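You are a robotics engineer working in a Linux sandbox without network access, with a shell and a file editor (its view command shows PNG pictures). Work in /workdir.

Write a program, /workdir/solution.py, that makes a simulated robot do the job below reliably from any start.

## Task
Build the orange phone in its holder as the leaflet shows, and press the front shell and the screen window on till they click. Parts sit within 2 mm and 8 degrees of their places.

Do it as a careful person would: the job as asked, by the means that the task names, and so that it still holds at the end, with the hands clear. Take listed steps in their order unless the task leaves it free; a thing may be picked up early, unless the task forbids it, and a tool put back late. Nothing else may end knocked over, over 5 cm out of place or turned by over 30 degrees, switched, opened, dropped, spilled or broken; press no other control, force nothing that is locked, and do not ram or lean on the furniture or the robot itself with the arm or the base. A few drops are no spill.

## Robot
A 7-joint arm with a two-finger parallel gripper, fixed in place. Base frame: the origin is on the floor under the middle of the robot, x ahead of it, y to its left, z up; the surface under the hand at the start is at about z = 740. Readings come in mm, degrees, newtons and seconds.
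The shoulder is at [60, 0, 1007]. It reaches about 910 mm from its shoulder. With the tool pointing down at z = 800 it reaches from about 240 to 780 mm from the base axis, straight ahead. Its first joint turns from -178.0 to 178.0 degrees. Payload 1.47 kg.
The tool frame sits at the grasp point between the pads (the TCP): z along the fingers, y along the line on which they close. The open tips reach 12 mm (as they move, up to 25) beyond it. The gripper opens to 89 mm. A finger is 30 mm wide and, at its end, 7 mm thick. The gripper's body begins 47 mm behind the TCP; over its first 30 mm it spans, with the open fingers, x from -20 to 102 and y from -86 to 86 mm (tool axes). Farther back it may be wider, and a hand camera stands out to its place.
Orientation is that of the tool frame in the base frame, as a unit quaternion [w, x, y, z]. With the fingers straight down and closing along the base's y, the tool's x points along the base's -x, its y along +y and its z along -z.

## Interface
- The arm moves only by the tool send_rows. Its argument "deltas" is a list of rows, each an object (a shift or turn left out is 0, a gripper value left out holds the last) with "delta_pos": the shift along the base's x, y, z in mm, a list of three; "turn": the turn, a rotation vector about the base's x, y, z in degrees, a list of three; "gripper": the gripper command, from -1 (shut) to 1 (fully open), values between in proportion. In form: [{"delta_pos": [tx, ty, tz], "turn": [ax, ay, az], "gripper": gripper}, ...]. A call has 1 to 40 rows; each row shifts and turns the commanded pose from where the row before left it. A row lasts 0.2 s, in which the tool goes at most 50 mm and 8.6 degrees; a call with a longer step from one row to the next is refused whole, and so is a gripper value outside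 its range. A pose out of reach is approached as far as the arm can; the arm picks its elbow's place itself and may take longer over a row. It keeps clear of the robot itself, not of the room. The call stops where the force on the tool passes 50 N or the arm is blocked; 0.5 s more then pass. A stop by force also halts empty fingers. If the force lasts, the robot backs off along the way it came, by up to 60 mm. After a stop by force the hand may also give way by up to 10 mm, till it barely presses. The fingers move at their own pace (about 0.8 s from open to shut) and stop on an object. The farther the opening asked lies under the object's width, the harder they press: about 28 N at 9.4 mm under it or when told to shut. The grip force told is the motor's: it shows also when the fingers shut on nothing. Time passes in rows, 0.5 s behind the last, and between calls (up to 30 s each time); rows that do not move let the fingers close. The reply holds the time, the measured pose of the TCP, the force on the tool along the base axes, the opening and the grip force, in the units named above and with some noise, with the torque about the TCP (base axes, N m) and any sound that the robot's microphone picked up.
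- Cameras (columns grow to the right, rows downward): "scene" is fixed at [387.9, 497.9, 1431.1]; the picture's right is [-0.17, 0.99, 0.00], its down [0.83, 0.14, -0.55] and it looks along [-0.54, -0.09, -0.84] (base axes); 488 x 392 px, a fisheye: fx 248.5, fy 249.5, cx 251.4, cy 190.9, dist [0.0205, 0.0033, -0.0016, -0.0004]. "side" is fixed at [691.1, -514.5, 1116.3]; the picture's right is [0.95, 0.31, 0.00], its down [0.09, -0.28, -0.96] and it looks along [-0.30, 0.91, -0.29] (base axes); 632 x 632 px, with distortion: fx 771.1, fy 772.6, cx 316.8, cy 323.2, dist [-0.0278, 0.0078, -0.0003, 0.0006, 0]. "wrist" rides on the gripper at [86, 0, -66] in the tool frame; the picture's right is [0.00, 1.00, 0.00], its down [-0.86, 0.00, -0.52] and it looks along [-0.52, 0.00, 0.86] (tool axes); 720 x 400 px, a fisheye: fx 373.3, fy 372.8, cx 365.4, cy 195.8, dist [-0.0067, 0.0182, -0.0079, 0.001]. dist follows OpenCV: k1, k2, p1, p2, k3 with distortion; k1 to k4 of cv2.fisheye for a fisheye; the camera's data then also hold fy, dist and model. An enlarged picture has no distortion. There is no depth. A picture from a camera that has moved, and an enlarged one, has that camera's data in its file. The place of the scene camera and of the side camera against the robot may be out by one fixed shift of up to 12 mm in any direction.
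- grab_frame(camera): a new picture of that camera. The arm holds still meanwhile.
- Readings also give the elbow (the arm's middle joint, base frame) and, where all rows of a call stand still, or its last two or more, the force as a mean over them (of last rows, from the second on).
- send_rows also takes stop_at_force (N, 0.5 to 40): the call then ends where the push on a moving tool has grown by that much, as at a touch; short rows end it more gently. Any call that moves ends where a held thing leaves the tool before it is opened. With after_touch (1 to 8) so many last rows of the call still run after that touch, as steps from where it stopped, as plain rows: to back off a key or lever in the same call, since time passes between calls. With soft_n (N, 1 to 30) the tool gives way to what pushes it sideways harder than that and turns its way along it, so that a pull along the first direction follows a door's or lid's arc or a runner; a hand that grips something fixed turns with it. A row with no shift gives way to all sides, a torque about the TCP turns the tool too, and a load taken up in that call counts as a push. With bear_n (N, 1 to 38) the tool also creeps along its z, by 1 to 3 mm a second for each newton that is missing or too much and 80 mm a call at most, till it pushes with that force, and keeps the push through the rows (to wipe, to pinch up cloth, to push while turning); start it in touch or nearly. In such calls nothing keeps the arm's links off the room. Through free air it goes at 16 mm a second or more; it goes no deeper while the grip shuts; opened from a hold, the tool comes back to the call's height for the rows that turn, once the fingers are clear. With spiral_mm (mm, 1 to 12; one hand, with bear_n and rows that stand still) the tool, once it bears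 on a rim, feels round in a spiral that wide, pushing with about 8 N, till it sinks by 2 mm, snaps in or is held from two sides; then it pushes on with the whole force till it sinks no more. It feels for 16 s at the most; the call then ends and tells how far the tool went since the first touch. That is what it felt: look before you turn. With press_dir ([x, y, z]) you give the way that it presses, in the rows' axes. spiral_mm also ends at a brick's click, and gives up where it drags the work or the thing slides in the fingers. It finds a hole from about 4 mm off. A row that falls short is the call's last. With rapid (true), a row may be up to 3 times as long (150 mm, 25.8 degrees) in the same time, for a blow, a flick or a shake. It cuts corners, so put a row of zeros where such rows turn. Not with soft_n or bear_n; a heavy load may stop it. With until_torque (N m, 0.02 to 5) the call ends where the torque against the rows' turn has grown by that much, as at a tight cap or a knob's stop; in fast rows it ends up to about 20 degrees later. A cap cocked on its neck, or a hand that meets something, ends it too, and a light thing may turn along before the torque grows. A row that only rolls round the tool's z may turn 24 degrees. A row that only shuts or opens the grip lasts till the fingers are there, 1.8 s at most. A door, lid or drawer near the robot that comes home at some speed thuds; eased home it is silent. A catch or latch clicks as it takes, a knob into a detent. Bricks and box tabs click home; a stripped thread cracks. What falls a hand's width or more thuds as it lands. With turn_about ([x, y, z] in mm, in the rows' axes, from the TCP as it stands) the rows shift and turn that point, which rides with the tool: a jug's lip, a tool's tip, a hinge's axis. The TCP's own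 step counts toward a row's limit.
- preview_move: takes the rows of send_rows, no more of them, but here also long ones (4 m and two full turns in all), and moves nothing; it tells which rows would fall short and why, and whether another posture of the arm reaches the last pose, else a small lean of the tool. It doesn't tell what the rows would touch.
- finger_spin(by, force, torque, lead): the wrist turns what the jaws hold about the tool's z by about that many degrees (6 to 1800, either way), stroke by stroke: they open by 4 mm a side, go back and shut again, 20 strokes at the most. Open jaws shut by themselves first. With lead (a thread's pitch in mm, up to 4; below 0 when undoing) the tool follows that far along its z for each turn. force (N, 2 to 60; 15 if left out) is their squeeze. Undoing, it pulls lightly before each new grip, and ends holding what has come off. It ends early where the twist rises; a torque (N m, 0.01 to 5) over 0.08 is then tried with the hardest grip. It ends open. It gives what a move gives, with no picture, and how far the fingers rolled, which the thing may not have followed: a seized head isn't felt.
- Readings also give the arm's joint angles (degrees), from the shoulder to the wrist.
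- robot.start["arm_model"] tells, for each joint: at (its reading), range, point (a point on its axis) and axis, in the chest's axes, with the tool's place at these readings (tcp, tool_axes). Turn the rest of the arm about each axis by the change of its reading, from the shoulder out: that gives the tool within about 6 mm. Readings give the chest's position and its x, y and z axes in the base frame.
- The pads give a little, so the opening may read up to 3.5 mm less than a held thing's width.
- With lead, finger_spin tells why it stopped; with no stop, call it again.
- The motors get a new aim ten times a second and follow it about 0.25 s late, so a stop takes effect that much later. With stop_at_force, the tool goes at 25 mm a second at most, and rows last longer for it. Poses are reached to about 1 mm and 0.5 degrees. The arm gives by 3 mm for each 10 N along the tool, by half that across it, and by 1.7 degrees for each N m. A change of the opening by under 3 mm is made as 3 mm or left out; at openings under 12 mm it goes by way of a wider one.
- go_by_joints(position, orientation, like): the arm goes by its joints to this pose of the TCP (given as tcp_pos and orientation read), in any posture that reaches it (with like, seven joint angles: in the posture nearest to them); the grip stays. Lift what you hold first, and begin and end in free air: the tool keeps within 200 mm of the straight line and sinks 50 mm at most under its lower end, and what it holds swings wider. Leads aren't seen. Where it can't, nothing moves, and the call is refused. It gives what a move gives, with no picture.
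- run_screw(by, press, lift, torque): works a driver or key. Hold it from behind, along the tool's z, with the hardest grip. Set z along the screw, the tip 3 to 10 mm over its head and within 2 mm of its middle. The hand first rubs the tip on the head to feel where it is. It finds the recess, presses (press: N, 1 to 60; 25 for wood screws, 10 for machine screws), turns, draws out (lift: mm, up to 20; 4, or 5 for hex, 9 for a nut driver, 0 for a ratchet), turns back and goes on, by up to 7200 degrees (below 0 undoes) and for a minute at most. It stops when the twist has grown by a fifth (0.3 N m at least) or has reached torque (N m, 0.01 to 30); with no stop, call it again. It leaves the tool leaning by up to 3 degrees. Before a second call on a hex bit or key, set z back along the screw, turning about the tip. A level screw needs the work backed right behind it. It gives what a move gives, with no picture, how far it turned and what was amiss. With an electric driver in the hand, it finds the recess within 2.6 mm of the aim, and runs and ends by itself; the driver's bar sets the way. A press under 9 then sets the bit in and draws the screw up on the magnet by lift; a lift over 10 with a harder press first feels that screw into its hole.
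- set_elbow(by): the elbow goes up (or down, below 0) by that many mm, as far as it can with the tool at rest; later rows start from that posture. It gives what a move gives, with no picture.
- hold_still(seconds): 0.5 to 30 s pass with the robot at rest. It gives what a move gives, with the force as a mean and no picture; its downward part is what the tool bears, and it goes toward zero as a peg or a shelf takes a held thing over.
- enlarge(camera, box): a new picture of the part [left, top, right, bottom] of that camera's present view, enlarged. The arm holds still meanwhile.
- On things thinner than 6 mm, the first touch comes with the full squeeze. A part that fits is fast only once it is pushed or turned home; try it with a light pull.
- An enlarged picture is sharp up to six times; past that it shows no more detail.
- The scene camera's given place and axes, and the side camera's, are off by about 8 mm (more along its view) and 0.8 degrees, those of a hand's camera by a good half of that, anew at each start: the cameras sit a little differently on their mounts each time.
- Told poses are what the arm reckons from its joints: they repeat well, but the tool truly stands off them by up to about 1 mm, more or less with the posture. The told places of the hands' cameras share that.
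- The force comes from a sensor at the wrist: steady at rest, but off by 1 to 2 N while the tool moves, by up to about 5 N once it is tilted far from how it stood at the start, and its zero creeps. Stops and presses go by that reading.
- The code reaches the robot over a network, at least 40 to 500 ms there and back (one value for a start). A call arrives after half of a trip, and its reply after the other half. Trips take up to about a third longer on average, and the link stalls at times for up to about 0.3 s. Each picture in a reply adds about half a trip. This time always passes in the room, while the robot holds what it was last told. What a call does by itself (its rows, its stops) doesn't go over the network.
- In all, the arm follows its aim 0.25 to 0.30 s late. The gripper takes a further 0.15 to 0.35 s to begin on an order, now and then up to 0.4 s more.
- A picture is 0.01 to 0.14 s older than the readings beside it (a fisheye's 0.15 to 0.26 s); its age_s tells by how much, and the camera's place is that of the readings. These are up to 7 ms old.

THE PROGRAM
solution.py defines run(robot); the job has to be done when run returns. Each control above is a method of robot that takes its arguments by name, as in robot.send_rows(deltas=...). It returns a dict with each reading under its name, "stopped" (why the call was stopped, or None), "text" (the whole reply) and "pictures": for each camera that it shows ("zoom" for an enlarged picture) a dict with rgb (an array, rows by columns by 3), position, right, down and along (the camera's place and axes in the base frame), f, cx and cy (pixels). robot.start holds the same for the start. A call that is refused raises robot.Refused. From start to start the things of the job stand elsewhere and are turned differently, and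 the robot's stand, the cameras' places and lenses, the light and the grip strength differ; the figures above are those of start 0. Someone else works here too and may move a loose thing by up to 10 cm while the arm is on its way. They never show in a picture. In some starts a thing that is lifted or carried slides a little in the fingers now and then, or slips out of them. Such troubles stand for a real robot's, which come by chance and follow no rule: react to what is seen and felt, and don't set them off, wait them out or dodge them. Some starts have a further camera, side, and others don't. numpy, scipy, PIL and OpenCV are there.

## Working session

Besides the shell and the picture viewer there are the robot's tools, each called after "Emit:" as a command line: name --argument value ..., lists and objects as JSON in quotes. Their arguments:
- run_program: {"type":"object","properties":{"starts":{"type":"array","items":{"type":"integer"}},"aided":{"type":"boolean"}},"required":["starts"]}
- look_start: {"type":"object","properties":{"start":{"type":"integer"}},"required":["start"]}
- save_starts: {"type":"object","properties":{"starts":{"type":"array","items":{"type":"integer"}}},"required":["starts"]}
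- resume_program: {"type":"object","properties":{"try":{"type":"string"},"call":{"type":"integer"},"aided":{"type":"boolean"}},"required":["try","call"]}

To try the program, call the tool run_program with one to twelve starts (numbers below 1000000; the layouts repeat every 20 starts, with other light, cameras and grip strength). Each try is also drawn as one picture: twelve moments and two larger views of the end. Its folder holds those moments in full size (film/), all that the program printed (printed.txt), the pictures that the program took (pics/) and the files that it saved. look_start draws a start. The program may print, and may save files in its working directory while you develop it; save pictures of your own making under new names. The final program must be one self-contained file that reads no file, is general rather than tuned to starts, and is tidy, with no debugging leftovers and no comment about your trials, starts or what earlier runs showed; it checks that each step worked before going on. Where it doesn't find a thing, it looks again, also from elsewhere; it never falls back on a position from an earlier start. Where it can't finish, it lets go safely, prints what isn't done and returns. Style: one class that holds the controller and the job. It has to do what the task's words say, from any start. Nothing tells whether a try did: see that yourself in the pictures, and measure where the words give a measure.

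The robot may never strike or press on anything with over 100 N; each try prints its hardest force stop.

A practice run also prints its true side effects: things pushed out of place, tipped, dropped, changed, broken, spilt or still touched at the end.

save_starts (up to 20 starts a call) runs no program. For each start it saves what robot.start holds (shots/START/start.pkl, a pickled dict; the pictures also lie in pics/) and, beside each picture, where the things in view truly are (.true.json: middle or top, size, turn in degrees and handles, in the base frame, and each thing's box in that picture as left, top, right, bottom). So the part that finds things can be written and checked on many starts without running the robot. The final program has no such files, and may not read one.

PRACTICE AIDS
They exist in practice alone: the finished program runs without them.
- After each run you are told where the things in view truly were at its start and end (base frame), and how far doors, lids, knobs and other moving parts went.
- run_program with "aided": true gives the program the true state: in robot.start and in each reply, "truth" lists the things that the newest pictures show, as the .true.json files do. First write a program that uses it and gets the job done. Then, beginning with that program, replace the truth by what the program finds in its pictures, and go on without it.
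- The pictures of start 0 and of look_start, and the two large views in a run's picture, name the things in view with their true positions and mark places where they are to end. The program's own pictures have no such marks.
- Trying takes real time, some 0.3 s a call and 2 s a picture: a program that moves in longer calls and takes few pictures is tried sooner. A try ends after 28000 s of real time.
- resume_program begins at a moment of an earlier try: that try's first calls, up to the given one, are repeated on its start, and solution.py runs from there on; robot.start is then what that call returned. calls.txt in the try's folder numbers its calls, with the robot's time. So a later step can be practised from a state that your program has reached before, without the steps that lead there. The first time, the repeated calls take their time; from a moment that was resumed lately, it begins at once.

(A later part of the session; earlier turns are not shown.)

View /workdir/v/a.png

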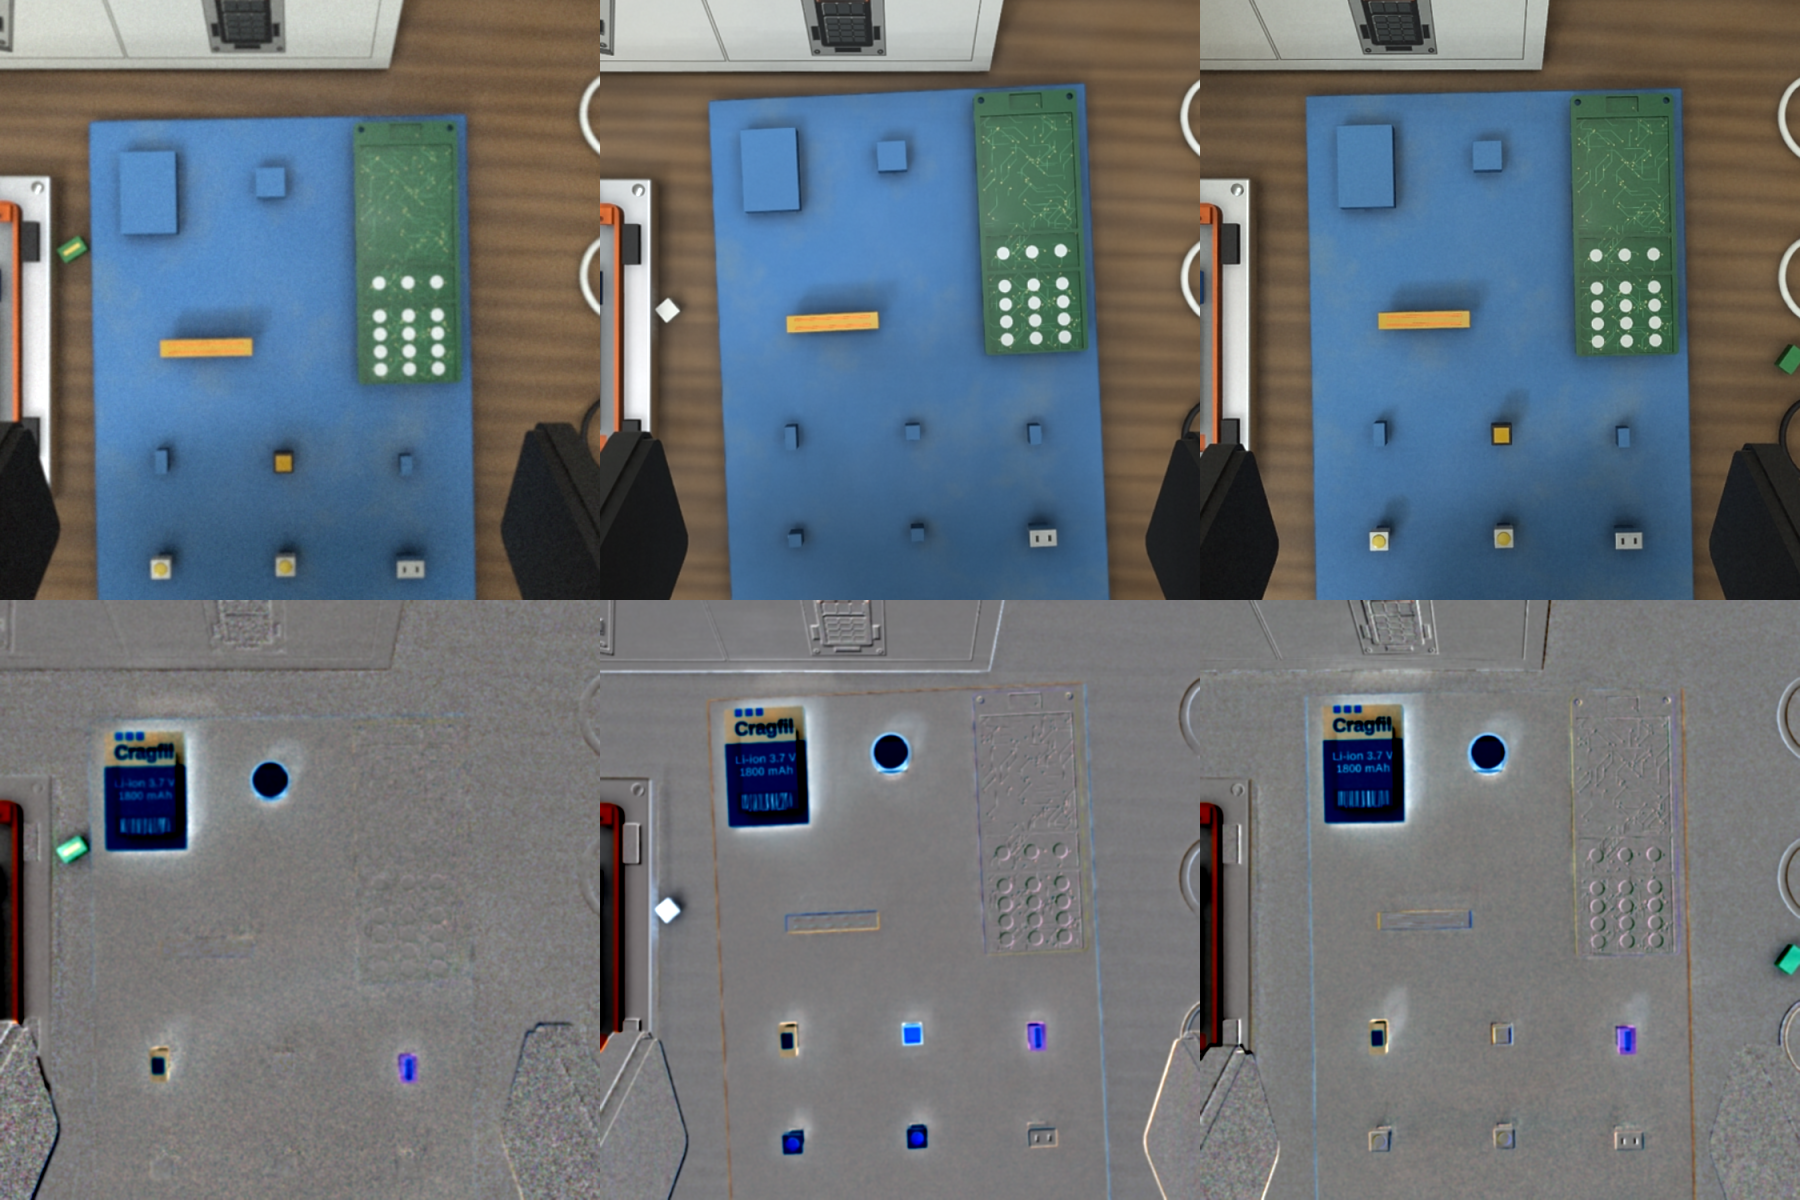

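```bash
cd /workdir/src; wc -l *.py; cat a_head.py
```

```text
  446 a_head.py
  279 b_core.py
  313 c_job.py
    3 ed.py
   23 t_all.py
   29 t_body.py
   12 t_grip.py
   10 t_grip2.py
   13 t_holder.py
   29 t_ik.py
   18 t_look.py
   22 t_near.py
   22 t_spot.py
    6 t_sv.py
   19 t_sweep.py
   10 z_collect.py
   93 z_dev.py
   19 z_near.py
   18 z_obl.py
   17 z_touch.py
 1401 total
"""Builds the orange phone in its holder, part by part as the leaflet shows.

Lengths are in mm and angles in degrees. Poses are 4 x 4 matrices. Every part has its origin in the
middle of its underside, with y toward the earpiece end of the phone and z up.
"""
import re

import cv2
import numpy as np
from scipy.ndimage import gaussian_filter1d
from scipy.optimize import least_squares
from scipy.spatial.transform import Rotation

SHOULDER = (60, 0, 1007)
TABLE = 740.0
MAT_TOP, HOLDER_TOP, POST_TOP = TABLE + 6, TABLE + 10, TABLE + 13

MAT, WOOD, ORANGE, GREEN = (70, 110, 150), (110, 80, 55), (200, 105, 55), (60, 110, 70)
BLACK, KEY, GREY, SILVER, GOLD = (50, 50, 50), (85, 85, 85), (140, 140, 135), (205, 200, 190), (215, 175, 80)

# Cues: how the colour changes from just outside an outline to just inside it.
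LIGHTER, DARKER = (.33, .33, .33), (-.33, -.33, -.33)
WARMER, COOLER, REDDER = (.5, 0, -.5), (-.5, 0, .5), (1, 0, 0)
LESS_BLUE, MORE_GREEN, GREENER, PALER, ANY = (0, 0, -1), (0, 1, 0), (-.6, .5, -.6), (.4, 0, .6), (0, 0, 0)


def face(x, y, width, length, height, colour, cue, foot=None, corner=.6):
    """A patch of a part as seen from above; a length of 0 makes it a disc.

    Its outline shows at `height`, and at `foot` on the side that faces the camera. Without a cue
    the outline is not measured.
    """
    return dict(x=x, y=y, width=width, length=length, height=height, colour=colour, cue=cue,
                foot=height if foot is None else foot, corner=corner)


HOUSING_POCKETS = {
    'cell': (0, -14, 38, 56), 'motor': (16, 27, 8, 16), 'ringer': (-12, 28, 20, 0),
    'earphone connector': (-19, 47.5, 8, 13), 'camera': (2, 47, 10, 10),
    'left diode': (-11, 60, 9, 9), 'right diode': (11, 60, 9, 9),
    'mouthpiece': (11, -60.3, 8, 0), 'charging connector': (-7, -60.3, 13, 8), 'aerial': (0, -49, 44, 8)}
BOARD_POCKETS = {'earpiece': (0, 58.5, 15, 7), 'screen': (0, 24, 44, 56),
                 'number pad': (0, -43.5, 44, 37), 'call keys': (0, -14.5, 44, 16)}
HOLDER_STOPS = ([(x, y, 7.92, 19.9) for x in (-33.3, 33.3) for y in (-48, 48)]
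                + [(0, y, 29.9, 7.92) for y in (-72.3, 72.3)])
CONTACTS = [face(x, y, 6.05, 0, 1.1, SILVER, LIGHTER) for x in (-14, 0, 14) for y in (-56.5, -47.85, -39.2, -30.55, -14.5)]
DIODE = [face(0, 0, 9, 9, 4.1, SILVER, ANY, corner=.9), face(0, 0, 6.5, 0, 4.6, GOLD, LESS_BLUE, 4.2)]

FACES = {
    'holder': [face(0, 0, 82, 160, 0, SILVER, None)]
    + [face(*stop, 3.3, BLACK, DARKER, 0, 1) for stop in HOLDER_STOPS],
    'housing': [face(0, 0, 58, 136, 6, ORANGE, WARMER, 0, 6), face(0, 0, 54.4, 132.4, 4, GREY, COOLER, 6, 10)]
    + [face(x, y, w + .7, l and l + .7, 4, ORANGE, LESS_BLUE, corner=.8) for x, y, w, l in HOUSING_POCKETS.values()]
    + [face(x, y, 8, 9, 8.4, ORANGE, None) for x in (-22.5, 22.5) for y in (-62, 62)],
    'cell': [face(0, 0, 37.7, 55.7, 6, SILVER, REDDER, 0, .9), face(0, 19.7, 38, 16.6, 6, (55, 90, 165), None),
             face(0, 18.5, 27, 5.5, 6, (150, 165, 200), None), face(0, -17, 24, 8, 6, GREY, None)]
    + [face(0, y, 27, 3.6, 6, GREY, None) for y in (3.7, -2.4)]
    + [face(x, 26.3, 3, 3, 6, GOLD, WARMER, corner=.4) for x in (-12, -7, -2)],
    'motor': [face(0, 0, 8, 16, 5.5, (50, 95, 165), (-1, 0, .3), 0, .9), face(0, 0, 5, 7, 5.9, SILVER, REDDER, corner=.4)],
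    'ringer': [face(0, 0, 20, 0, 3.6, BLACK, LESS_BLUE, 0), face(0, 0, 15.1, 0, 5.8, SILVER, LIGHTER)],
    'earphone connector': [face(0, 0, 8, 13, 5.5, (75, 145, 85), (0, .5, -.5), 0, .9),
                           face(0, 0, 2, 9, 5.9, GOLD, REDDER, corner=.4)],
    'camera': [face(0, 0, 10, 10, 5.5, BLACK, LESS_BLUE, 0, .9), face(0, 0, 7, 7, 5.9, GOLD, REDDER, corner=.4)],
    'left diode': DIODE,
    'right diode': DIODE,
    'mouthpiece': [face(0, 0, 8, 0, 5.7, (175, 60, 55), WARMER, 0), face(0, 0, 4.5, 0, 5.9, GOLD, MORE_GREEN)],
    'charging connector': [face(0, 0, 13, 8, 5.5, SILVER, REDDER, 0, .9)]
    + [face(x, 0, 1.35, 3.1, 5.9, BLACK, DARKER, corner=.3) for x in (-3.15, 3.15)],
    'aerial': [face(0, 0, 44, 8, 5.5, (205, 160, 60), WARMER, 0, .9)]
    + [face(0, y, 36.2, 1.3, 5.9, ORANGE, (.3, -1, 0), corner=.3) for y in (-2, 2)],
    'board': [face(0, 0, 50, 127, 3, GREEN, GREENER, 0, 3)]
    + [face(x, y, w + .7, l + .7, 3, GREEN, ANY, corner=1.5) for x, y, w, l in BOARD_POCKETS.values()]
    + CONTACTS + [face(x, 60, 3.25, 0, 3, BLACK, ANY) for x in (-21.5, 21.5)],
    'contacts': [face(0, 0, 50, 127, 3, GREEN, None)] + CONTACTS,
    'earpiece': [face(0, 0, 15, 7, 3.6, GREY, REDDER, 0, .9), face(0, 0, 11, 3.6, 3.8, BLACK, DARKER, corner=.4)],
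    'screen': [face(0, 0, 43.25, 55.3, 4, SILVER, REDDER), face(0, 0, 40.75, 51.6, 4, BLACK, DARKER)],
    'number pad': [face(0, 0, 44, 37, 2.1, GREY, REDDER, 0, 1.5), face(0, 0, 41.45, 34.4, 7.4, KEY, DARKER, 2.4, 2.5)]
    + [face(x, y, 2.5, 4, 7.4, SILVER, None) for x in (-14, 0, 14) for y in (-13, -4.3, 4.3, 13)]
    + [face(x, 0, .7, 34.6, 7.4, BLACK, DARKER, corner=.35) for x in (-7.05, 7.05)]
    + [face(0, y, 41.6, .7, 7.4, BLACK, DARKER, corner=.35) for y in (-8.8, 0, 8.8)],
    'call keys': [face(0, 0, 44, 16, 2.1, GREY, REDDER, 0, 1.5), face(0, 0, 41.45, 13.4, 7.4, KEY, DARKER, 2.4, 2.5),
                  face(-2.1, 0, 4.3, 0, 7.4, SILVER, LIGHTER), face(-2.1, 0, 2.6, 0, 7.4, KEY, DARKER),
                  face(2.3, 0, 3.4, 4.2, 7.4, GREY, None), face(-14, 0, 9, 2.6, 7.4, (85, 140, 95), None),
                  face(14, 0, 9, 2.6, 7.4, (160, 90, 85), None)]
    + [face(x, 0, .7, 11, 7.4, BLACK, DARKER, corner=.35) for x in (-7.05, 7.05)],
    'shell': [face(0, 0, 57.8, 135.8, 9.9, BLACK, LESS_BLUE, 0, 7), face(0, 24, 53, 59.4, 11.05, ORANGE, WARMER, 9.9, 3),
              face(0, 24, 48, 56.8, 9.9, BLACK, COOLER, 11.05, 1.5)]
    + [face(0, y, w, l, 9.9, MAT, None) for y, w, l in ((-43.5, 42.8, 35.85), (-14.5, 42.8, 14.9), (24, 39.85, 49.85))]
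    + [face(0, y, 12, .7, 9.9, SILVER, LIGHTER, corner=.3) for y in (58, 59.6, 61.2)],
    'window': [face(0, 0, 46.8, 55.9, 1, (115, 128, 145), PALER, 0)],
}

SIZES = {name: (faces[0]['width'], faces[0]['length'] or faces[0]['width'],
                6 if faces is DIODE else round(max(f['height'] for f in faces))) for name, faces in FACES.items()}

# Solid blocks (x, y, width, length, bottom, top) of the things that aren't simply a box.
BLOCKS = {
    'holder': [(0, 0, 82, 160, -10, 0)] + [(*stop, 0, 3.3) for stop in HOLDER_STOPS],
    'housing': [(0, 0, 58, 136, 0, 4)]
    + [block for s in (-1, 1) for block in (
        (28.1 * s, 0, 1.8, 136, 0, 6), (0, 67.1 * s, 58, 1.8, 0, 6), (22.5 * s, 62, 8, 9, 0, 8.4),
        (22.5 * s, -62, 8, 9, 0, 8.4), (21.5 * s, 60, 2.4, 2.4, 0, 13), (26 * s, -60, 1.6, 6, 0, 12))],
    'number pad': [(0, 0, 44, 37, 0, 2.4), (0, 0, 41.45, 34.4, 0, 7.4)],
    'call keys': [(0, 0, 44, 16, 0, 2.4), (0, 0, 41.45, 13.4, 0, 7.4)],
    'shell': [(0, 0, 58, 136, 0, 9.9)]
    + [block for s in (-1, 1) for block in ((25.25 * s, 24, 2.5, 59.4, 0, 11.05), (0, 24 + 29.05 * s, 53, 1.3, 0, 11.05))],
}

# The leaflet's steps: what each part goes on, where it sits there, and the height of the edge it has to pass.
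STEPS = {
    'housing': ('holder', (0, 0, 0), 3.3),
    **{name: ('housing', (*HOUSING_POCKETS[name][:2], 2), 4) for name in HOUSING_POCKETS},
    'board': ('housing', (0, 0, 8.4), 13),
    **{name: ('board', (*BOARD_POCKETS[name][:2], 1.1), 3) for name in BOARD_POCKETS},
    'shell': ('housing', (0, 0, 6), 13),
    'window': ('shell', (0, 24, 9.9), 13.05),
}

# How to hold a part: the hand's yaws against it and its leans in order of choice, the height of the fingertips on
# the part, and the top and width of what they pinch. A leaning hand holds by the fingers' lower corners, which
# keeps the fingers off the neighbours.
ACROSS, ALONG, STEEP, SHALLOW = (0, 180), (-90, 90), (25, 30, 35, 20), (10, 15, 20, 25, 30)
GRIPS = {
    'housing': (ACROSS, SHALLOW, 1.5, 6, 58),
    'cell': (ACROSS, (15, 20, 25, 30, 35), 3.4, 6, 38),
    'motor': (ACROSS, STEEP, 3.4, 5.7, 8),
    'ringer': ((-38,), (*STEEP, 39), 1.4, 3.6, 20),
    'earphone connector': (ACROSS, (30, 35, 25), 3.3, 5.7, 8),
    'camera': (ACROSS, STEEP, 2.4, 5.7, 10),
    'left diode': (ALONG, (30, 25, 35), 1.9, 4.2, 9),
    'right diode': (ALONG, (30, 25, 35), 1.9, 4.2, 9),
    'mouthpiece': (ALONG, STEEP, 2.4, 5.7, 8),
    'charging connector': (ALONG, STEEP, 3.3, 5.7, 8),
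    'aerial': (ACROSS, STEEP, 3.3, 5.7, 44),
    'board': (ACROSS, SHALLOW, -1.5, 3, 50),
    'earpiece': (ACROSS, STEEP, 1.4, 3.7, 15),
    'screen': (ACROSS, SHALLOW, 1.5, 4, 44),
    'number pad': (ACROSS, (15, 20, 25, 10), 3.6, 7.4, 41.6),
    'call keys': (ACROSS, (20, 25, 15), 3.6, 7.4, 41.6),
    'shell': (ACROSS, SHALLOW, 3, 9.9, 58),
    'window': (ACROSS, (0,), -2, 1, 46.8),
}

# These go in inner edge first, as the outer finger has to stay above the housing's rim.
TIPPED = {'left diode': 6.5, 'right diode': 6.5, 'mouthpiece': -6.5}

# How far the parts that carry others can shift and turn in their seats.
PLAY = {'housing': (.45, .4), 'board': (1.1, .8), 'shell': (.6, .4)}

# In the housing, the board's contacts are the only marks on it that can't be taken for other edges.
MARKS = {'board': 'contacts'}

# Where a fingertip feels whether a part is down, if not in the middle of its top.
FEEL_AT = {'housing': (0, 0, 2), 'board': (0, 4, 1.1), 'number pad': (0, 0, 7.4), 'call keys': (0, 0, 7.4),
           'shell': (0, 9.3, 11.05)}
CLICKING = ('shell', 'window')
FELT_FLAT = ('screen', 'number pad', 'call keys', *CLICKING)
ATTEMPTS = 6

# How far each joint is to stay from the ends of its range. The first and the fourth keep the arm off its own base.
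JOINT_MARGINS = np.array([19, 5, 5, 12, 5, 5, 8])

# Places in the holder's frame from above which the mats on its two sides are in view.
LOOKOUTS = [(-165, -110), (-165, 20), (165, 20), (165, -110)]

# The leaflet stands behind the holder and leans back; these corners of the hand have to stay in front of it.
LEAFLET_FOOT, LEAFLET_SLOPE = 122, .36
HAND = [(x, s * y, z) for x, y, z in ((102, 30, -47), (102, 30, -77), (20, 86, -47)) for s in (-1, 1)]


def pose(shift=(0, 0, 0), turn=(0, 0, 0)):
    matrix = np.eye(4)
    matrix[:3, :3] = Rotation.from_rotvec(turn, degrees=True).as_matrix()
    matrix[:3, 3] = shift
    return matrix


def shifted(matrix, shift):
    return pose(shift) @ matrix


def apply(matrix, points):
    return np.asarray(points, float) @ matrix[:3, :3].T + matrix[:3, 3]


def inverse(matrix):
    return np.linalg.inv(matrix)


def turn_of(matrix):
    return Rotation.from_matrix(matrix[:3, :3]).as_rotvec(degrees=True)


def yaw_of(matrix):
    return np.degrees(np.arctan2(matrix[1, 0], matrix[0, 0]))


def bearing_of(matrix):
    return np.degrees(np.arctan2(matrix[1, 3], matrix[0, 3] - SHOULDER[0]))


def attitude(yaw, lean):
    """Fingers down and leaning toward the camera's side, which at a yaw of 0 is +y."""
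    down = np.eye(4)
    down[:3, :3] = [[0, 1, 0], [1, 0, 0], [0, 0, -1]]
    return pose(turn=(0, 0, yaw)) @ pose(turn=(lean, 0, 0)) @ down


def lookout(bearing):
    """A tool pose high above the table, with the camera looking down."""
    return pose(SHOULDER, (0, 0, bearing - 90)) @ pose((0, 420, 95)) @ attitude(0, 30)


def finger_reach(opening):
    """How far the fingertips stand beyond the TCP; they swing on links of 55 mm."""
    return np.sqrt(55 ** 2 - ((opening - 18) / 2) ** 2) - 29.95


def is_small(name):
    return min(SIZES[name][:2]) < 30


def is_round(name):
    return not FACES[name][0]['length']


def blocks_of(name):
    width, length, height = SIZES[name]
    return BLOCKS.get(name, [(0, 0, width, length, 0, height)])


def finger_blocks(opening):
    tip = finger_reach(opening)
    return [block for s in (-1, 1) for block in ((0, s * (opening / 2 + 3.5), 30, 7, tip - 22, tip),
                                                 (0, s * (opening / 2 + 14), 34, 28, -47, tip - 22))]


def outline_of(name):
    """Samples along a part's outlines. Columns: x, y, normal (2), far height, near height, cue (3), inner."""
    spacing = np.clip(max(SIZES[name]) / 20, .7, 2.5)
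    rows = []
    for f in FACES[name]:
        if f['cue'] is None:
            continue
        if f['length']:
            samples = []
            for nx, ny in ((0, 1), (1, 0), (0, -1), (-1, 0)):
                half = (f['width'] if ny else f['length']) / 2 - f['corner']
                for t in np.linspace(-half, half, int(2 * half / spacing) + 2):
                    samples.append((nx * f['width'] / 2 + t * ny, ny * f['length'] / 2 + t * nx, nx, ny))
        else:
            angles = np.linspace(0, 2 * np.pi, max(12, int(np.pi * f['width'] / spacing)), endpoint=False)
            samples = [(np.cos(a) * f['width'] / 2, np.sin(a) * f['width'] / 2, np.cos(a), np.sin(a)) for a in angles]
        inner = bool(rows)
        rows += [(x + f['x'], y + f['y'], nx, ny, f['height'], f['foot'], *f['cue'], inner) for x, y, nx, ny in samples]
    return np.array(rows)


def template_of(name, grain):
    """The part from above on its ground, at `grain` mm a pixel."""
    fine = 4 / grain
    columns, rows = (2 * int((side / 2 + 3) / grain) + 1 for side in SIZES[name][:2])
    image = np.full((4 * rows, 4 * columns, 3), WOOD if name == 'holder' else MAT, np.float32)
    y, x = np.mgrid[:4 * rows, :4 * columns]
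    x, y = (x + .5 - 2 * columns) / fine, (y + .5 - 2 * rows) / fine
    for f in FACES[name]:
        dx, dy = abs(x - f['x']), abs(y - f['y'])
        inside = (dx < f['width'] / 2) & (dy < f['length'] / 2) if f['length'] else np.hypot(dx, dy) < f['width'] / 2
        image[inside] = f['colour']
    return cv2.GaussianBlur(cv2.resize(image, (columns, rows), interpolation=cv2.INTER_AREA), (0, 0), .8)


def project(view, points):
    local = apply(inverse(view['camera']), points)
    flat = local[..., :2] / np.maximum(local[..., 2:], 1e-3)
    if view['fisheye'] is not None:
        radius = np.maximum(np.linalg.norm(flat, axis=-1, keepdims=True), 1e-9)
        angle = np.arctan(radius)
        flat = flat / radius * angle * np.polyval([*view['fisheye'][::-1], 1], angle ** 2)
    return view['centre'] + view['focal'] * flat


def sample(image, pixels):
    pixels = pixels.astype(np.float32)
    return cv2.remap(image, pixels[..., 0], pixels[..., 1], cv2.INTER_LINEAR, borderMode=cv2.BORDER_REPLICATE)


def in_picture(view, pixels, margin):
    return ((pixels > margin) & (pixels < np.array(view['image'].shape[1::-1]) - 1 - margin)).all(-1)


def hidden(points, eye, solids, grow=1.):
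    """Which points lie behind one of the solids, each a pose with its blocks, as seen from the eye."""
    covered = np.zeros(len(points), bool)
    for where, blocks in solids:
        start, end = apply(inverse(where), points), apply(inverse(where), eye)
        ray = end - start + 1e-9
        for x, y, width, length, bottom, top in blocks:
            low = (np.array([x - width / 2 - grow, y - length / 2 - grow, bottom]) - start) / ray
            high = (np.array([x + width / 2 + grow, y + length / 2 + grow, top - .3]) - start) / ray
            covered |= np.maximum(np.minimum(low, high).max(1), 0) < np.minimum(np.maximum(low, high).min(1), 1)
    return covered


def is_mat(colours):
    return colours[..., 2] > 1.35 * colours[..., 0] + 8


def contrast(change, cues):
    return np.where(cues.any(-1), (change * cues).sum(-1), np.linalg.norm(change, axis=-1) / 1.7)


def find_edges(view, where, points, normals, cues, reach):
    """Looks across each outline sample for its edge: the pixel found, the normal and the edge's strength."""
    pixels = project(view, apply(where, points))
    along = project(view, apply(where, points + .1 * np.cross((0, 0, 1), normals))) - pixels
    along /= np.linalg.norm(along, axis=1, keepdims=True)
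    across = along[:, ::-1] * (-1, 1)
    outward = project(view, apply(where, points + .1 * normals)) - pixels
    across *= np.sign((across * outward).sum(1, keepdims=True))
    steps = np.arange(-round(reach) - 4, round(reach) + 4.1, .5)
    line = pixels[:, None] + across[:, None] * steps[:, None]
    profile = np.mean([sample(view['image'], line + along[:, None] * k) for k in (-3, -1.5, 0, 1.5, 3)], axis=0)
    edge = contrast(-2 * gaussian_filter1d(profile, 2, axis=1, order=1), cues[:, None])
    peaks = (edge >= np.roll(edge, 1, 1)) & (edge >= np.roll(edge, -1, 1))
    best = np.argmax((edge * peaks * np.exp(-.5 * (steps / reach) ** 2))[:, 8:-8], 1) + 8
    index = np.arange(len(best))
    before, strength, after = edge[index, best - 1], edge[index, best], edge[index, best + 1]
    offset = steps[best] + np.clip(.25 * (before - after) / np.minimum(before - 2 * strength + after, -1e-6), -.5, .5)
    return pixels + across * offset[:, None], across, strength * peaks[index, best]


def fit(view, name, guess, slack, solids=(), span=0., yaws=(0,)):
    """Fits a part's outlines to a picture. Returns its pose and the share of the outline that was found.

    `slack` is how far each of the three shifts and three turns may be off from the guess. `span` and
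    `yaws` widen the first search; `solids` may hide the part.
    """
    outline, eye = outline_of(name), view['camera'][:3, 3]
    near = ((apply(inverse(guess), eye)[:2] - outline[:, :2]) * outline[:, 2:4]).sum(1) > 0
    points = np.c_[outline[:, :2], np.where(near, outline[:, 5], outline[:, 4])]
    placed = apply(guess, points)
    seen = in_picture(view, project(view, placed), 8) & ~hidden(placed, eye, solids)
    seen &= ~hidden(placed, eye, [(guess, BLOCKS.get(name, []))], -.3)
    if seen.sum() < 12:
        return guess, 0.
    points, normals, cues = points[seen], np.c_[outline[seen, 2:4], np.zeros(seen.sum())], outline[seen, 6:9]
    pixel = np.linalg.norm(placed[seen] - eye, axis=1).mean() / view['focal'][0]
    grain = max(.3, 1.5 * pixel, span / 20)
    change = np.zeros(6)
    if span:
        soft = cv2.GaussianBlur(view['image'], (0, 0), max(.7, .5 * grain / pixel))
        ticks = np.arange(-round(span / grain), round(span / grain) + 1) * grain
        shifts = np.array([(x, y, 0) for x in ticks for y in ticks])
        few, best = slice(None, None, 1 + len(points) // 160), -np.inf
        for yaw in yaws:
            inside, outside = (sample(soft, project(view, apply(guess, apply(
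                pose(turn=(0, 0, yaw)), points[few] + side * normals[few]) + shifts[:, None])))
                for side in (-grain, grain))
            score = np.tanh(contrast(inside - outside, cues[few]) / 30).mean(1) - np.hypot(*shifts.T[:2]) / span / 30
            if score.max() > best:
                best, change = score.max(), np.r_[shifts[score.argmax()], 0, 0, yaw]

    def moved(by):
        return guess @ pose(by[:3], by[3:])

    stiffness = np.diag(1 / np.square(slack))
    for reach in np.maximum(np.array([2.5, 1.5, .8, .8]) * grain / pixel, 2):
        edges, across, strength = find_edges(view, moved(change), points, normals, cues, reach)

        def misses(by):
            return ((project(view, apply(moved(by), points)) - edges) * across).sum(1)

        slope = np.array([misses(change + 1e-3 * axis) - misses(change) for axis in np.eye(6)]).T * 1e3
        for _ in range(5):
            miss = misses(change)
            weight = np.tanh(np.maximum(strength, 0) / 4) ** 2 / (1 + (miss / max(.5, reach / 5)) ** 2)
            weighted = slope.T * weight
            change -= np.linalg.solve(weighted @ slope + stiffness, weighted @ miss + stiffness @ change)
    found = (abs(misses(change)) < max(1., .15 / pixel)) * np.tanh(np.maximum(strength, 0) / 3)
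    inner = outline[seen, 9] > 0
    if inner.any() and not inner.all():
        # Against the mat, a part has to show both its outer outline and its marks.
        around = sample(view['image'], project(view, apply(moved(change), points + 3 * normals))[None, ~inner])
        if name != 'holder' and is_mat(around).mean() > .5:
            return moved(change), min(found.mean(), 2 * found[inner].mean(), 2 * found[~inner].mean())
    return moved(change), found.mean()


def freedom(name, across, up, yaw, tilt=0):
    """The slack of a fit. A round part has no yaw to measure."""
    return np.maximum([across, across, up, tilt, tilt, yaw * (not is_round(name))], .01)


def fit_loosely(view, name, guess, solids, span, yaws):
    """Fits a part at the guessed height and tilt, or at others if that fits clearly better."""
    where, found = fit(view, name, guess, freedom(name, 5, 0, 5), solids, span, yaws)
    raised, found_raised = fit(view, name, where, freedom(name, 5, 5, 5), solids, 1.5)
    if found_raised > found + .1:
        where, found = raised, found_raised
    tilted, found_tilted = fit(view, name, where, freedom(name, 5, 5, 5, 8), solids, 2)
    return (tilted, found_tilted) if found_tilted > found + .15 else (where, found)


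def crossing(eyes, points):
    """The point nearest to all the lines of sight from these eyes through these points."""
    rays = np.subtract(points, eyes)
    rays /= np.linalg.norm(rays, axis=1, keepdims=True)
    across = np.eye(3) - rays[:, :, None] * rays[:, None]
    return np.linalg.solve(across.sum(0), np.einsum('nij,nj->i', across, eyes))


def tints(image):
    """Two hues and a faint brightness, all zero on the mat, so that shadows and gloss count little."""
    def raw(colours):
        red, green, blue = np.moveaxis(np.float32(colours), -1, 0)
        total = red + green + blue
        return np.stack([(red - blue) / (total + 30), (green - (red + blue) / 2) / (total + 30), .1 * np.log(total + 30)], -1)

    return raw(image) - raw(MAT)


def spot(view, name, yaws, height):
    """Places in a picture that look like the part lying at that height, as (likeness, pose), best first."""
    grain = .7 if max(SIZES[name]) < 25 else 1.4
    template = template_of(name, grain)
    eye, top = view['camera'][:3, 3], height + np.median([f['height'] for f in FACES[name]])
    look = view['camera'][:3, 2]
    middle = eye + look * (top - eye[2]) / look[2]
    ticks = np.arange(-view['field'], view['field'], grain)
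    grid = np.stack([*np.meshgrid(ticks, ticks), np.zeros((len(ticks),) * 2)], -1)
    corner = np.array(template.shape[1::-1]) // 2
    found = []
    for yaw in yaws:
        plane = pose(middle, (0, 0, yaw))
        pixels = project(view, apply(plane, grid))
        plan = sample(view['image'], pixels) * view['balance']
        plan[~in_picture(view, pixels, 0)] = MAT
        pattern = cv2.matchTemplate(plan[..., 0], template[..., 0], cv2.TM_CCOEFF_NORMED)
        unlike = cv2.matchTemplate(tints(plan), tints(template), cv2.TM_SQDIFF) / np.square(tints(template)).sum()
        likeness = .45 * pattern + .55 * (1 - unlike)
        for _ in range(3):
            _, best, _, at = cv2.minMaxLoc(likeness)
            found.append((best, plane @ pose((*ticks[at + corner], height - top))))
            cv2.circle(likeness, at, int(corner.min()), -1, -1)
    return sorted(found, key=lambda item: -item[0])
```

```bash
cd /workdir/src; cat b_core.py
```

```text
class PhoneBuilder:
    """Finds the holder and the parts with the wrist camera, and fits the parts by sight and by feel."""

    def __init__(self, robot):
        self.robot = robot
        self.reply = robot.start
        self.aim = self.tool()
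        self.lens = robot.start['pictures']['wrist']
        self.mount = inverse(self.aim) @ self.told_camera(self.lens)
        self.hand_eye = self.mount
        self.balance = np.ones(3, np.float32)
        self.opening = self.reply['opening']
        self.elbow_side = 1
        self.clicked = False
        self.felt_bias = 0
        self.holder = None
        self.fitted = {}
        self.held = None
        self.overviews = []
        self.last_seen = None

    # Moving

    def tool(self):
        w, x, y, z = self.reply['orientation']
        return pose(self.reply['tcp_pos'], Rotation.from_quat([x, y, z, w]).as_rotvec(degrees=True))

    def force(self):
        return np.array(self.reply['contact_force'], float)

    def rows(self, start, goal, step):
        shift, turn = goal[:3, 3] - start[:3, 3], turn_of(goal @ inverse(start))
        count = int(max(1, np.ceil(np.linalg.norm(shift) / step), np.ceil(np.linalg.norm(turn) / 8)))
        return [{'delta_pos': (shift / count).tolist(), 'turn': (turn / count).tolist()}] * count

    def move(self, *legs, opening=None, settle=0, **options):
        """Goes through legs of (pose, mm a row). Returns whether it got to the end unstopped."""
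        rows, goal = [], self.aim
        for target, step in legs:
            rows, goal = rows + self.rows(goal, target, step), target
        rows += [{}] * settle
        if opening is not None:
            self.opening = opening
            rows = [{**row, 'gripper': float(np.clip(opening / 44.5 - 1, -1, 1))} for row in rows or [{}]]
        for first in range(0, len(rows), 40):
            self.reply = self.robot.send_rows(deltas=rows[first:first + 40], **options)
            for sound in re.findall('snap|click|pop', self.reply.get('heard', '')):
                self.clicked = sound != 'pop'
            if self.reply['stopped']:
                self.aim = self.tool()
                return False
        # The arm lands off its aim, partly by chance and partly for good; the aim takes over the lasting part.
        miss, load = inverse(goal) @ self.tool(), np.linalg.norm(self.force())
        astray = np.linalg.norm(miss[:3, 3]) > 4 + load
        share = 1 if astray else .4 if legs and load < 2.5 else 0
        self.aim = goal @ pose(share * miss[:3, 3], share * turn_of(miss))
        return not astray

    def kinematics(self, joints):
        """The tool's pose at these joint angles, the joints' axes and places, and the Jacobian."""
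        model, chest = self.robot.start['arm_model'], self.robot.start['chest position']
        link, axes, points = pose(chest), [], []
        for axis, point, turn in zip(np.array(model['axis']), np.array(model['point']), joints - model['at']):
            axes.append(link[:3, :3] @ axis)
            points.append(apply(link, point))
            link = link @ pose(point, axis * turn)
            link[:3, 3] -= link[:3, :3] @ point
        tool = link @ np.r_[np.c_[np.transpose(model['tool_axes']), model['tcp']], [[0, 0, 0, 1]]]
        return tool, np.array(axes), points, np.r_[np.cross(axes, tool[:3, 3] - points).T / 300, np.transpose(axes)]

    def posture(self, goal, swivel=40):
        """Joint angles for a pose, or None. The elbow is swung to one side, away from the arm's singular postures."""
        swivel, bearing = swivel * self.elbow_side, bearing_of(goal)
        joints = (np.array([bearing, 45, 0, 120, 0, 40, bearing - yaw_of(goal)])
                  + np.sign(swivel) * np.array([55, 0, -60, 0, 70, 0, -55]))
        limits = np.array(self.robot.start['arm_model']['range'])
        for _ in range(40):
            tool, axes, points, jacobian = self.kinematics(joints)
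            miss = np.r_[(goal[:3, 3] - tool[:3, 3]) / 300, np.radians(turn_of(goal @ inverse(tool))),
                         -.3 * (np.sin(np.radians(swivel)) + axes[3, 2])]
            if np.linalg.norm(miss) < 2e-3:
                joints[6] = (joints[6] + 180) % 360 - 180
                free = (joints > limits[:, 0] + JOINT_MARGINS).all() and (joints < limits[:, 1] - JOINT_MARGINS).all()
                at_mast = points[2][0] < -50 and points[2][1] > 0
                return joints if free and not at_mast and np.linalg.svd(jacobian, compute_uv=False)[-1] > .12 else None
            slope = np.r_[jacobian, [np.r_[.3 * np.cross(axes[:3], axes[3])[:, 2], np.zeros(4)]]]
            step = np.degrees(np.linalg.solve(slope.T @ slope + 1e-3 * np.eye(7), slope.T @ miss))
            joints = joints + step / max(1, abs(step).max() / 15)
        return None

    def swing(self, goal):
        """Goes to a pose in free air by the joints, into the planned posture."""
        x, y, z, w = Rotation.from_matrix(goal[:3, :3]).as_quat()
        for swivel in (40, 25, 10, -25):
            joints = self.posture(goal, swivel)
            if joints is None:
                continue
            try:
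                self.reply = self.robot.go_by_joints(position=goal[:3, 3].tolist(), orientation=[w, x, y, z],
                                                     like=joints.tolist())
            except self.robot.Refused:
                continue
            self.aim = self.tool() if self.reply['stopped'] else goal
            return not self.reply['stopped']
        return False

    def route(self, start, goal, step):
        """Legs from one pose to another, with the hand turning the way that its last joint allows."""
        ends = [self.posture(start), self.posture(goal)]
        roll = 0 if any(joints is None for joints in ends) else ends[0][6] - ends[1][6]
        if abs(roll) < 140:
            return [(start, step), (goal, step)]
        halfway = pose((start[:3, 3] + goal[:3, 3]) / 2, (0, 0, roll / 2)) @ shifted(start, -start[:3, 3])
        return [(start, step), (halfway, step), (goal, step)]

    def travel(self, goal, opening=None):
        """Takes the empty hand over the work to a pose, and sets the elbow right if it has wandered."""
        def raised(tool, height):
            return shifted(tool, (0, 0, max(0, height - tool[2, 3])))

        def go():
            return self.move(*self.route(raised(self.aim, TABLE + 62), raised(goal, TABLE + 62), 40), (goal, 12),
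                             opening=opening, settle=7)

        if self.aim[2, 3] < TABLE + 55:
            self.move((raised(self.aim, TABLE + 62), 12))
        planned = self.posture(self.aim)
        wandered = 0 if planned is None else abs(planned - self.reply['joint angles']).max()
        if wandered > 22:
            self.move((raised(self.aim, TABLE + 90 + wandered), 35))
            self.swing(self.aim)
        if go():
            return True
        self.move((raised(self.aim, TABLE + 200), 25))
        return self.swing(raised(goal, TABLE + 200)) and go()

    def land(self, goal):
        """Comes down slowly to a pose, again while the arm lands off it."""
        for attempt in range(7):
            if not self.move((shifted(goal, (0, 0, 2)), 3), (goal, .5), settle=1):
                return False
            miss = self.tool()[:3, 3] - goal[:3, 3]
            if max(abs(miss[2]), np.linalg.norm(miss[:2]) / 3) < .22 + .04 * attempt:
                break
        return True

    def touch(self, depth, fast=0):
        """Feels straight down by up to `depth`, the first `fast` mm quickly. Returns whether it met something."""
        start = self.aim
        if self.move((shifted(start, (0, 0, -fast)), 1.2), (shifted(start, (0, 0, -depth)), .5), stop_at_force=3):
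            return False
        self.aim = shifted(start, (0, 0, self.tool()[2, 3] - start[2, 3]))
        return True

    def fingertip_height(self):
        reach = finger_reach(self.reply['opening'] if self.reply['opening'] > 1 else -2)
        return apply(self.tool(), [(x, 0, reach) for x in (-15, 15)])[:, 2].min()

    # Seeing

    @staticmethod
    def told_camera(picture):
        axes = Rotation.from_matrix(np.c_[picture['right'], picture['down'], picture['along']])
        return pose(picture['position'], axes.as_rotvec(degrees=True))

    def view_of(self, picture, field=200):
        tool = self.told_camera(picture) @ inverse(self.mount)
        return dict(image=picture['rgb'].astype(np.float32), tool=tool, camera=tool @ self.hand_eye,
                    centre=np.array([picture['cx'], picture['cy']]), field=field, balance=self.balance,
                    fingers=[(tool, finger_blocks(self.reply['opening']))],
                    focal=np.array([picture['f'], picture.get('fy', picture['f'])]),
                    fisheye=picture['dist'] if picture.get('model') == 'fisheye' else None)

    def photo(self, points, margin=10):
        """An enlarged picture from the wrist that holds these points with a margin in mm."""
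        lens = {**self.view_of(self.lens), 'camera': self.tool() @ self.hand_eye}
        limit = np.array(lens['image'].shape[1::-1])
        pixels = project(lens, points).reshape(-1, 2).clip(0, limit)
        pad = margin * lens['focal'][0] / np.linalg.norm(np.mean(points, 0) - lens['camera'][:3, 3])
        half = np.clip(np.ptp(pixels, axis=0).max() / 2 + pad, 62, limit.min() / 2)
        middle = np.clip((pixels.min(0) + pixels.max(0)) / 2, half, limit - half)
        reply = self.robot.enlarge(camera='wrist', box=np.r_[middle - half, middle + half].tolist())
        return self.view_of(reply['pictures']['zoom'])

    def corners(self, name, where):
        width, length, height = SIZES[name]
        return apply(where, [(x * width / 2, y * length / 2, z) for x in (-1, 1) for y in (-1, 1) for z in (0, height)])

    def viewpoint(self, point, yaw, lean, distance):
        """The tool pose at which the camera looks straight at a point."""
        tool = attitude(yaw, lean)
        camera = tool @ self.hand_eye
        return shifted(tool, np.asarray(point) - camera[:3, 2] * distance - camera[:3, 3])

    def find_holder(self):
        """Looks from the start pose, then from lookouts round the robot, until it sees the holder."""
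        view = self.view_of(self.lens, 450)
        start = bearing_of(self.aim)
        self.move((shifted(self.aim, (0, 0, max(0, 1100 - self.aim[2, 3]))), 40), opening=89)
        for bearing in sorted((-45, -15, 15, 45, 75), key=lambda b: abs(b - start)) + [None]:
            likeness, guess = spot(view, 'holder', range(-180, 0, 5), HOLDER_TOP)[0]
            where, found = fit(view, 'holder', guess, (10, 10, 1, .3, .3, 5), span=4, yaws=(-2, 0, 2))
            if likeness > .7 and found > .6:
                # The keypad end faces the robot.
                backward = where[:2, 1] @ where[:2, 3] < 0
                self.holder = pose((*where[:2, 3], HOLDER_TOP), (0, 0, yaw_of(where) + 180 * backward))
                return True
            if bearing is not None:
                self.swing(lookout(bearing))
                self.move(settle=5)
                view = self.view_of(self.robot.grab_frame(camera='wrist')['pictures']['wrist'], 450)
        return False

    def calibrate(self):
        """Measures how the camera sits on the hand, from views of the holder and two touches on it."""
        # The elbow swings toward the robot's front, which keeps it off the mast behind.
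        self.elbow_side = -1 if bearing_of(self.holder) > 0 else 1
        self.move((shifted(self.aim, (0, 0, max(0, 1100 - self.aim[2, 3]))), 40))
        self.swing(lookout(bearing_of(self.holder)))
        sights, touches = [], []

        def sight(span):
            view = self.photo(self.corners('holder', self.holder), 5)
            where, found = fit(view, 'holder', self.holder, (10, 10, 10, 2, 2, 2), view['fingers'], span, (-1, 0, 1))
            if found > .6:
                sights.append((view['tool'], inverse(view['camera']) @ where))
                self.solve_hand_eye(sights, touches)
            return found > .6

        for yaw, lean in ((0, 25), (60, 25), (0, 45), (-60, 20), (0, 5)):
            holder = self.holder
            tool = self.viewpoint(holder[:3, 3], yaw_of(holder) + yaw, lean, 190)
            if self.posture(tool) is not None and self.travel(tool):
                sight(9 if sights else 16)
        for lean in (0, 25):
            tool = self.holder @ self.tip_at((0, -30, 0), 0, lean, -2)
            self.travel(shifted(tool, (0, 0, 4)), opening=0)
            if self.touch(9) and sight(3):
                touches.append(sights[-1][1])
                self.solve_hand_eye(sights, touches)
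        return len(sights) >= 5 and len(touches) == 2

    def solve_hand_eye(self, sights, touches):
        marks = self.corners('holder', np.eye(4))[::2]
        tips = [(x, 0, finger_reach(-2)) for x in (-15, 15)]

        def poses(x):
            return self.mount @ pose(x[:3], x[3:6]), self.holder @ pose(x[6:9], (0, 0, x[9]))

        def misses(x):
            hand_eye, holder = poses(x)
            return np.concatenate(
                [(apply(tool @ hand_eye @ seen, marks) - apply(holder, marks)).ravel() for tool, seen in sights]
                + [[20 * apply(inverse(hand_eye @ seen), tips)[:, 2].min() for seen in touches], x[:3] / 20, x[3:6] / 4])

        self.hand_eye, self.holder = poses(least_squares(misses, np.zeros(10)).x)

    @staticmethod
    def tip_at(point, yaw, lean, opening):
        """The tool pose that puts the lowest place midway between the fingertips on a point."""
        tool = attitude(yaw, lean)
        return shifted(tool, np.asarray(point) - apply(tool, (-15 * np.sign(lean), 0, finger_reach(opening))))

    def survey(self, places, distance=290):
        """Takes overview pictures above these places in the holder's frame."""
        for x, y in places:
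            point = apply(self.holder, (x, y, 0))
            tools = [self.viewpoint(point, yaw_of(self.holder) + yaw, lean, distance)
                     for yaw, lean in ((0, 31), (0, 22), (0, 12), (180, 31), (0, 0), (180, 15))]
            if not any(self.travel(tool, opening=89) for tool in tools if self.reaches(tool)):
                continue
            view = self.photo(apply(pose(point), [(-200, -200, 0), (200, 200, 0)]))
            colours = view['image'][::4, ::4].reshape(-1, 3)
            mat = colours[is_mat(colours)]
            if len(mat) > 1000:
                view['balance'] = self.balance = (MAT / np.median(mat, axis=0)).astype(np.float32)
            self.overviews.append(view)
```

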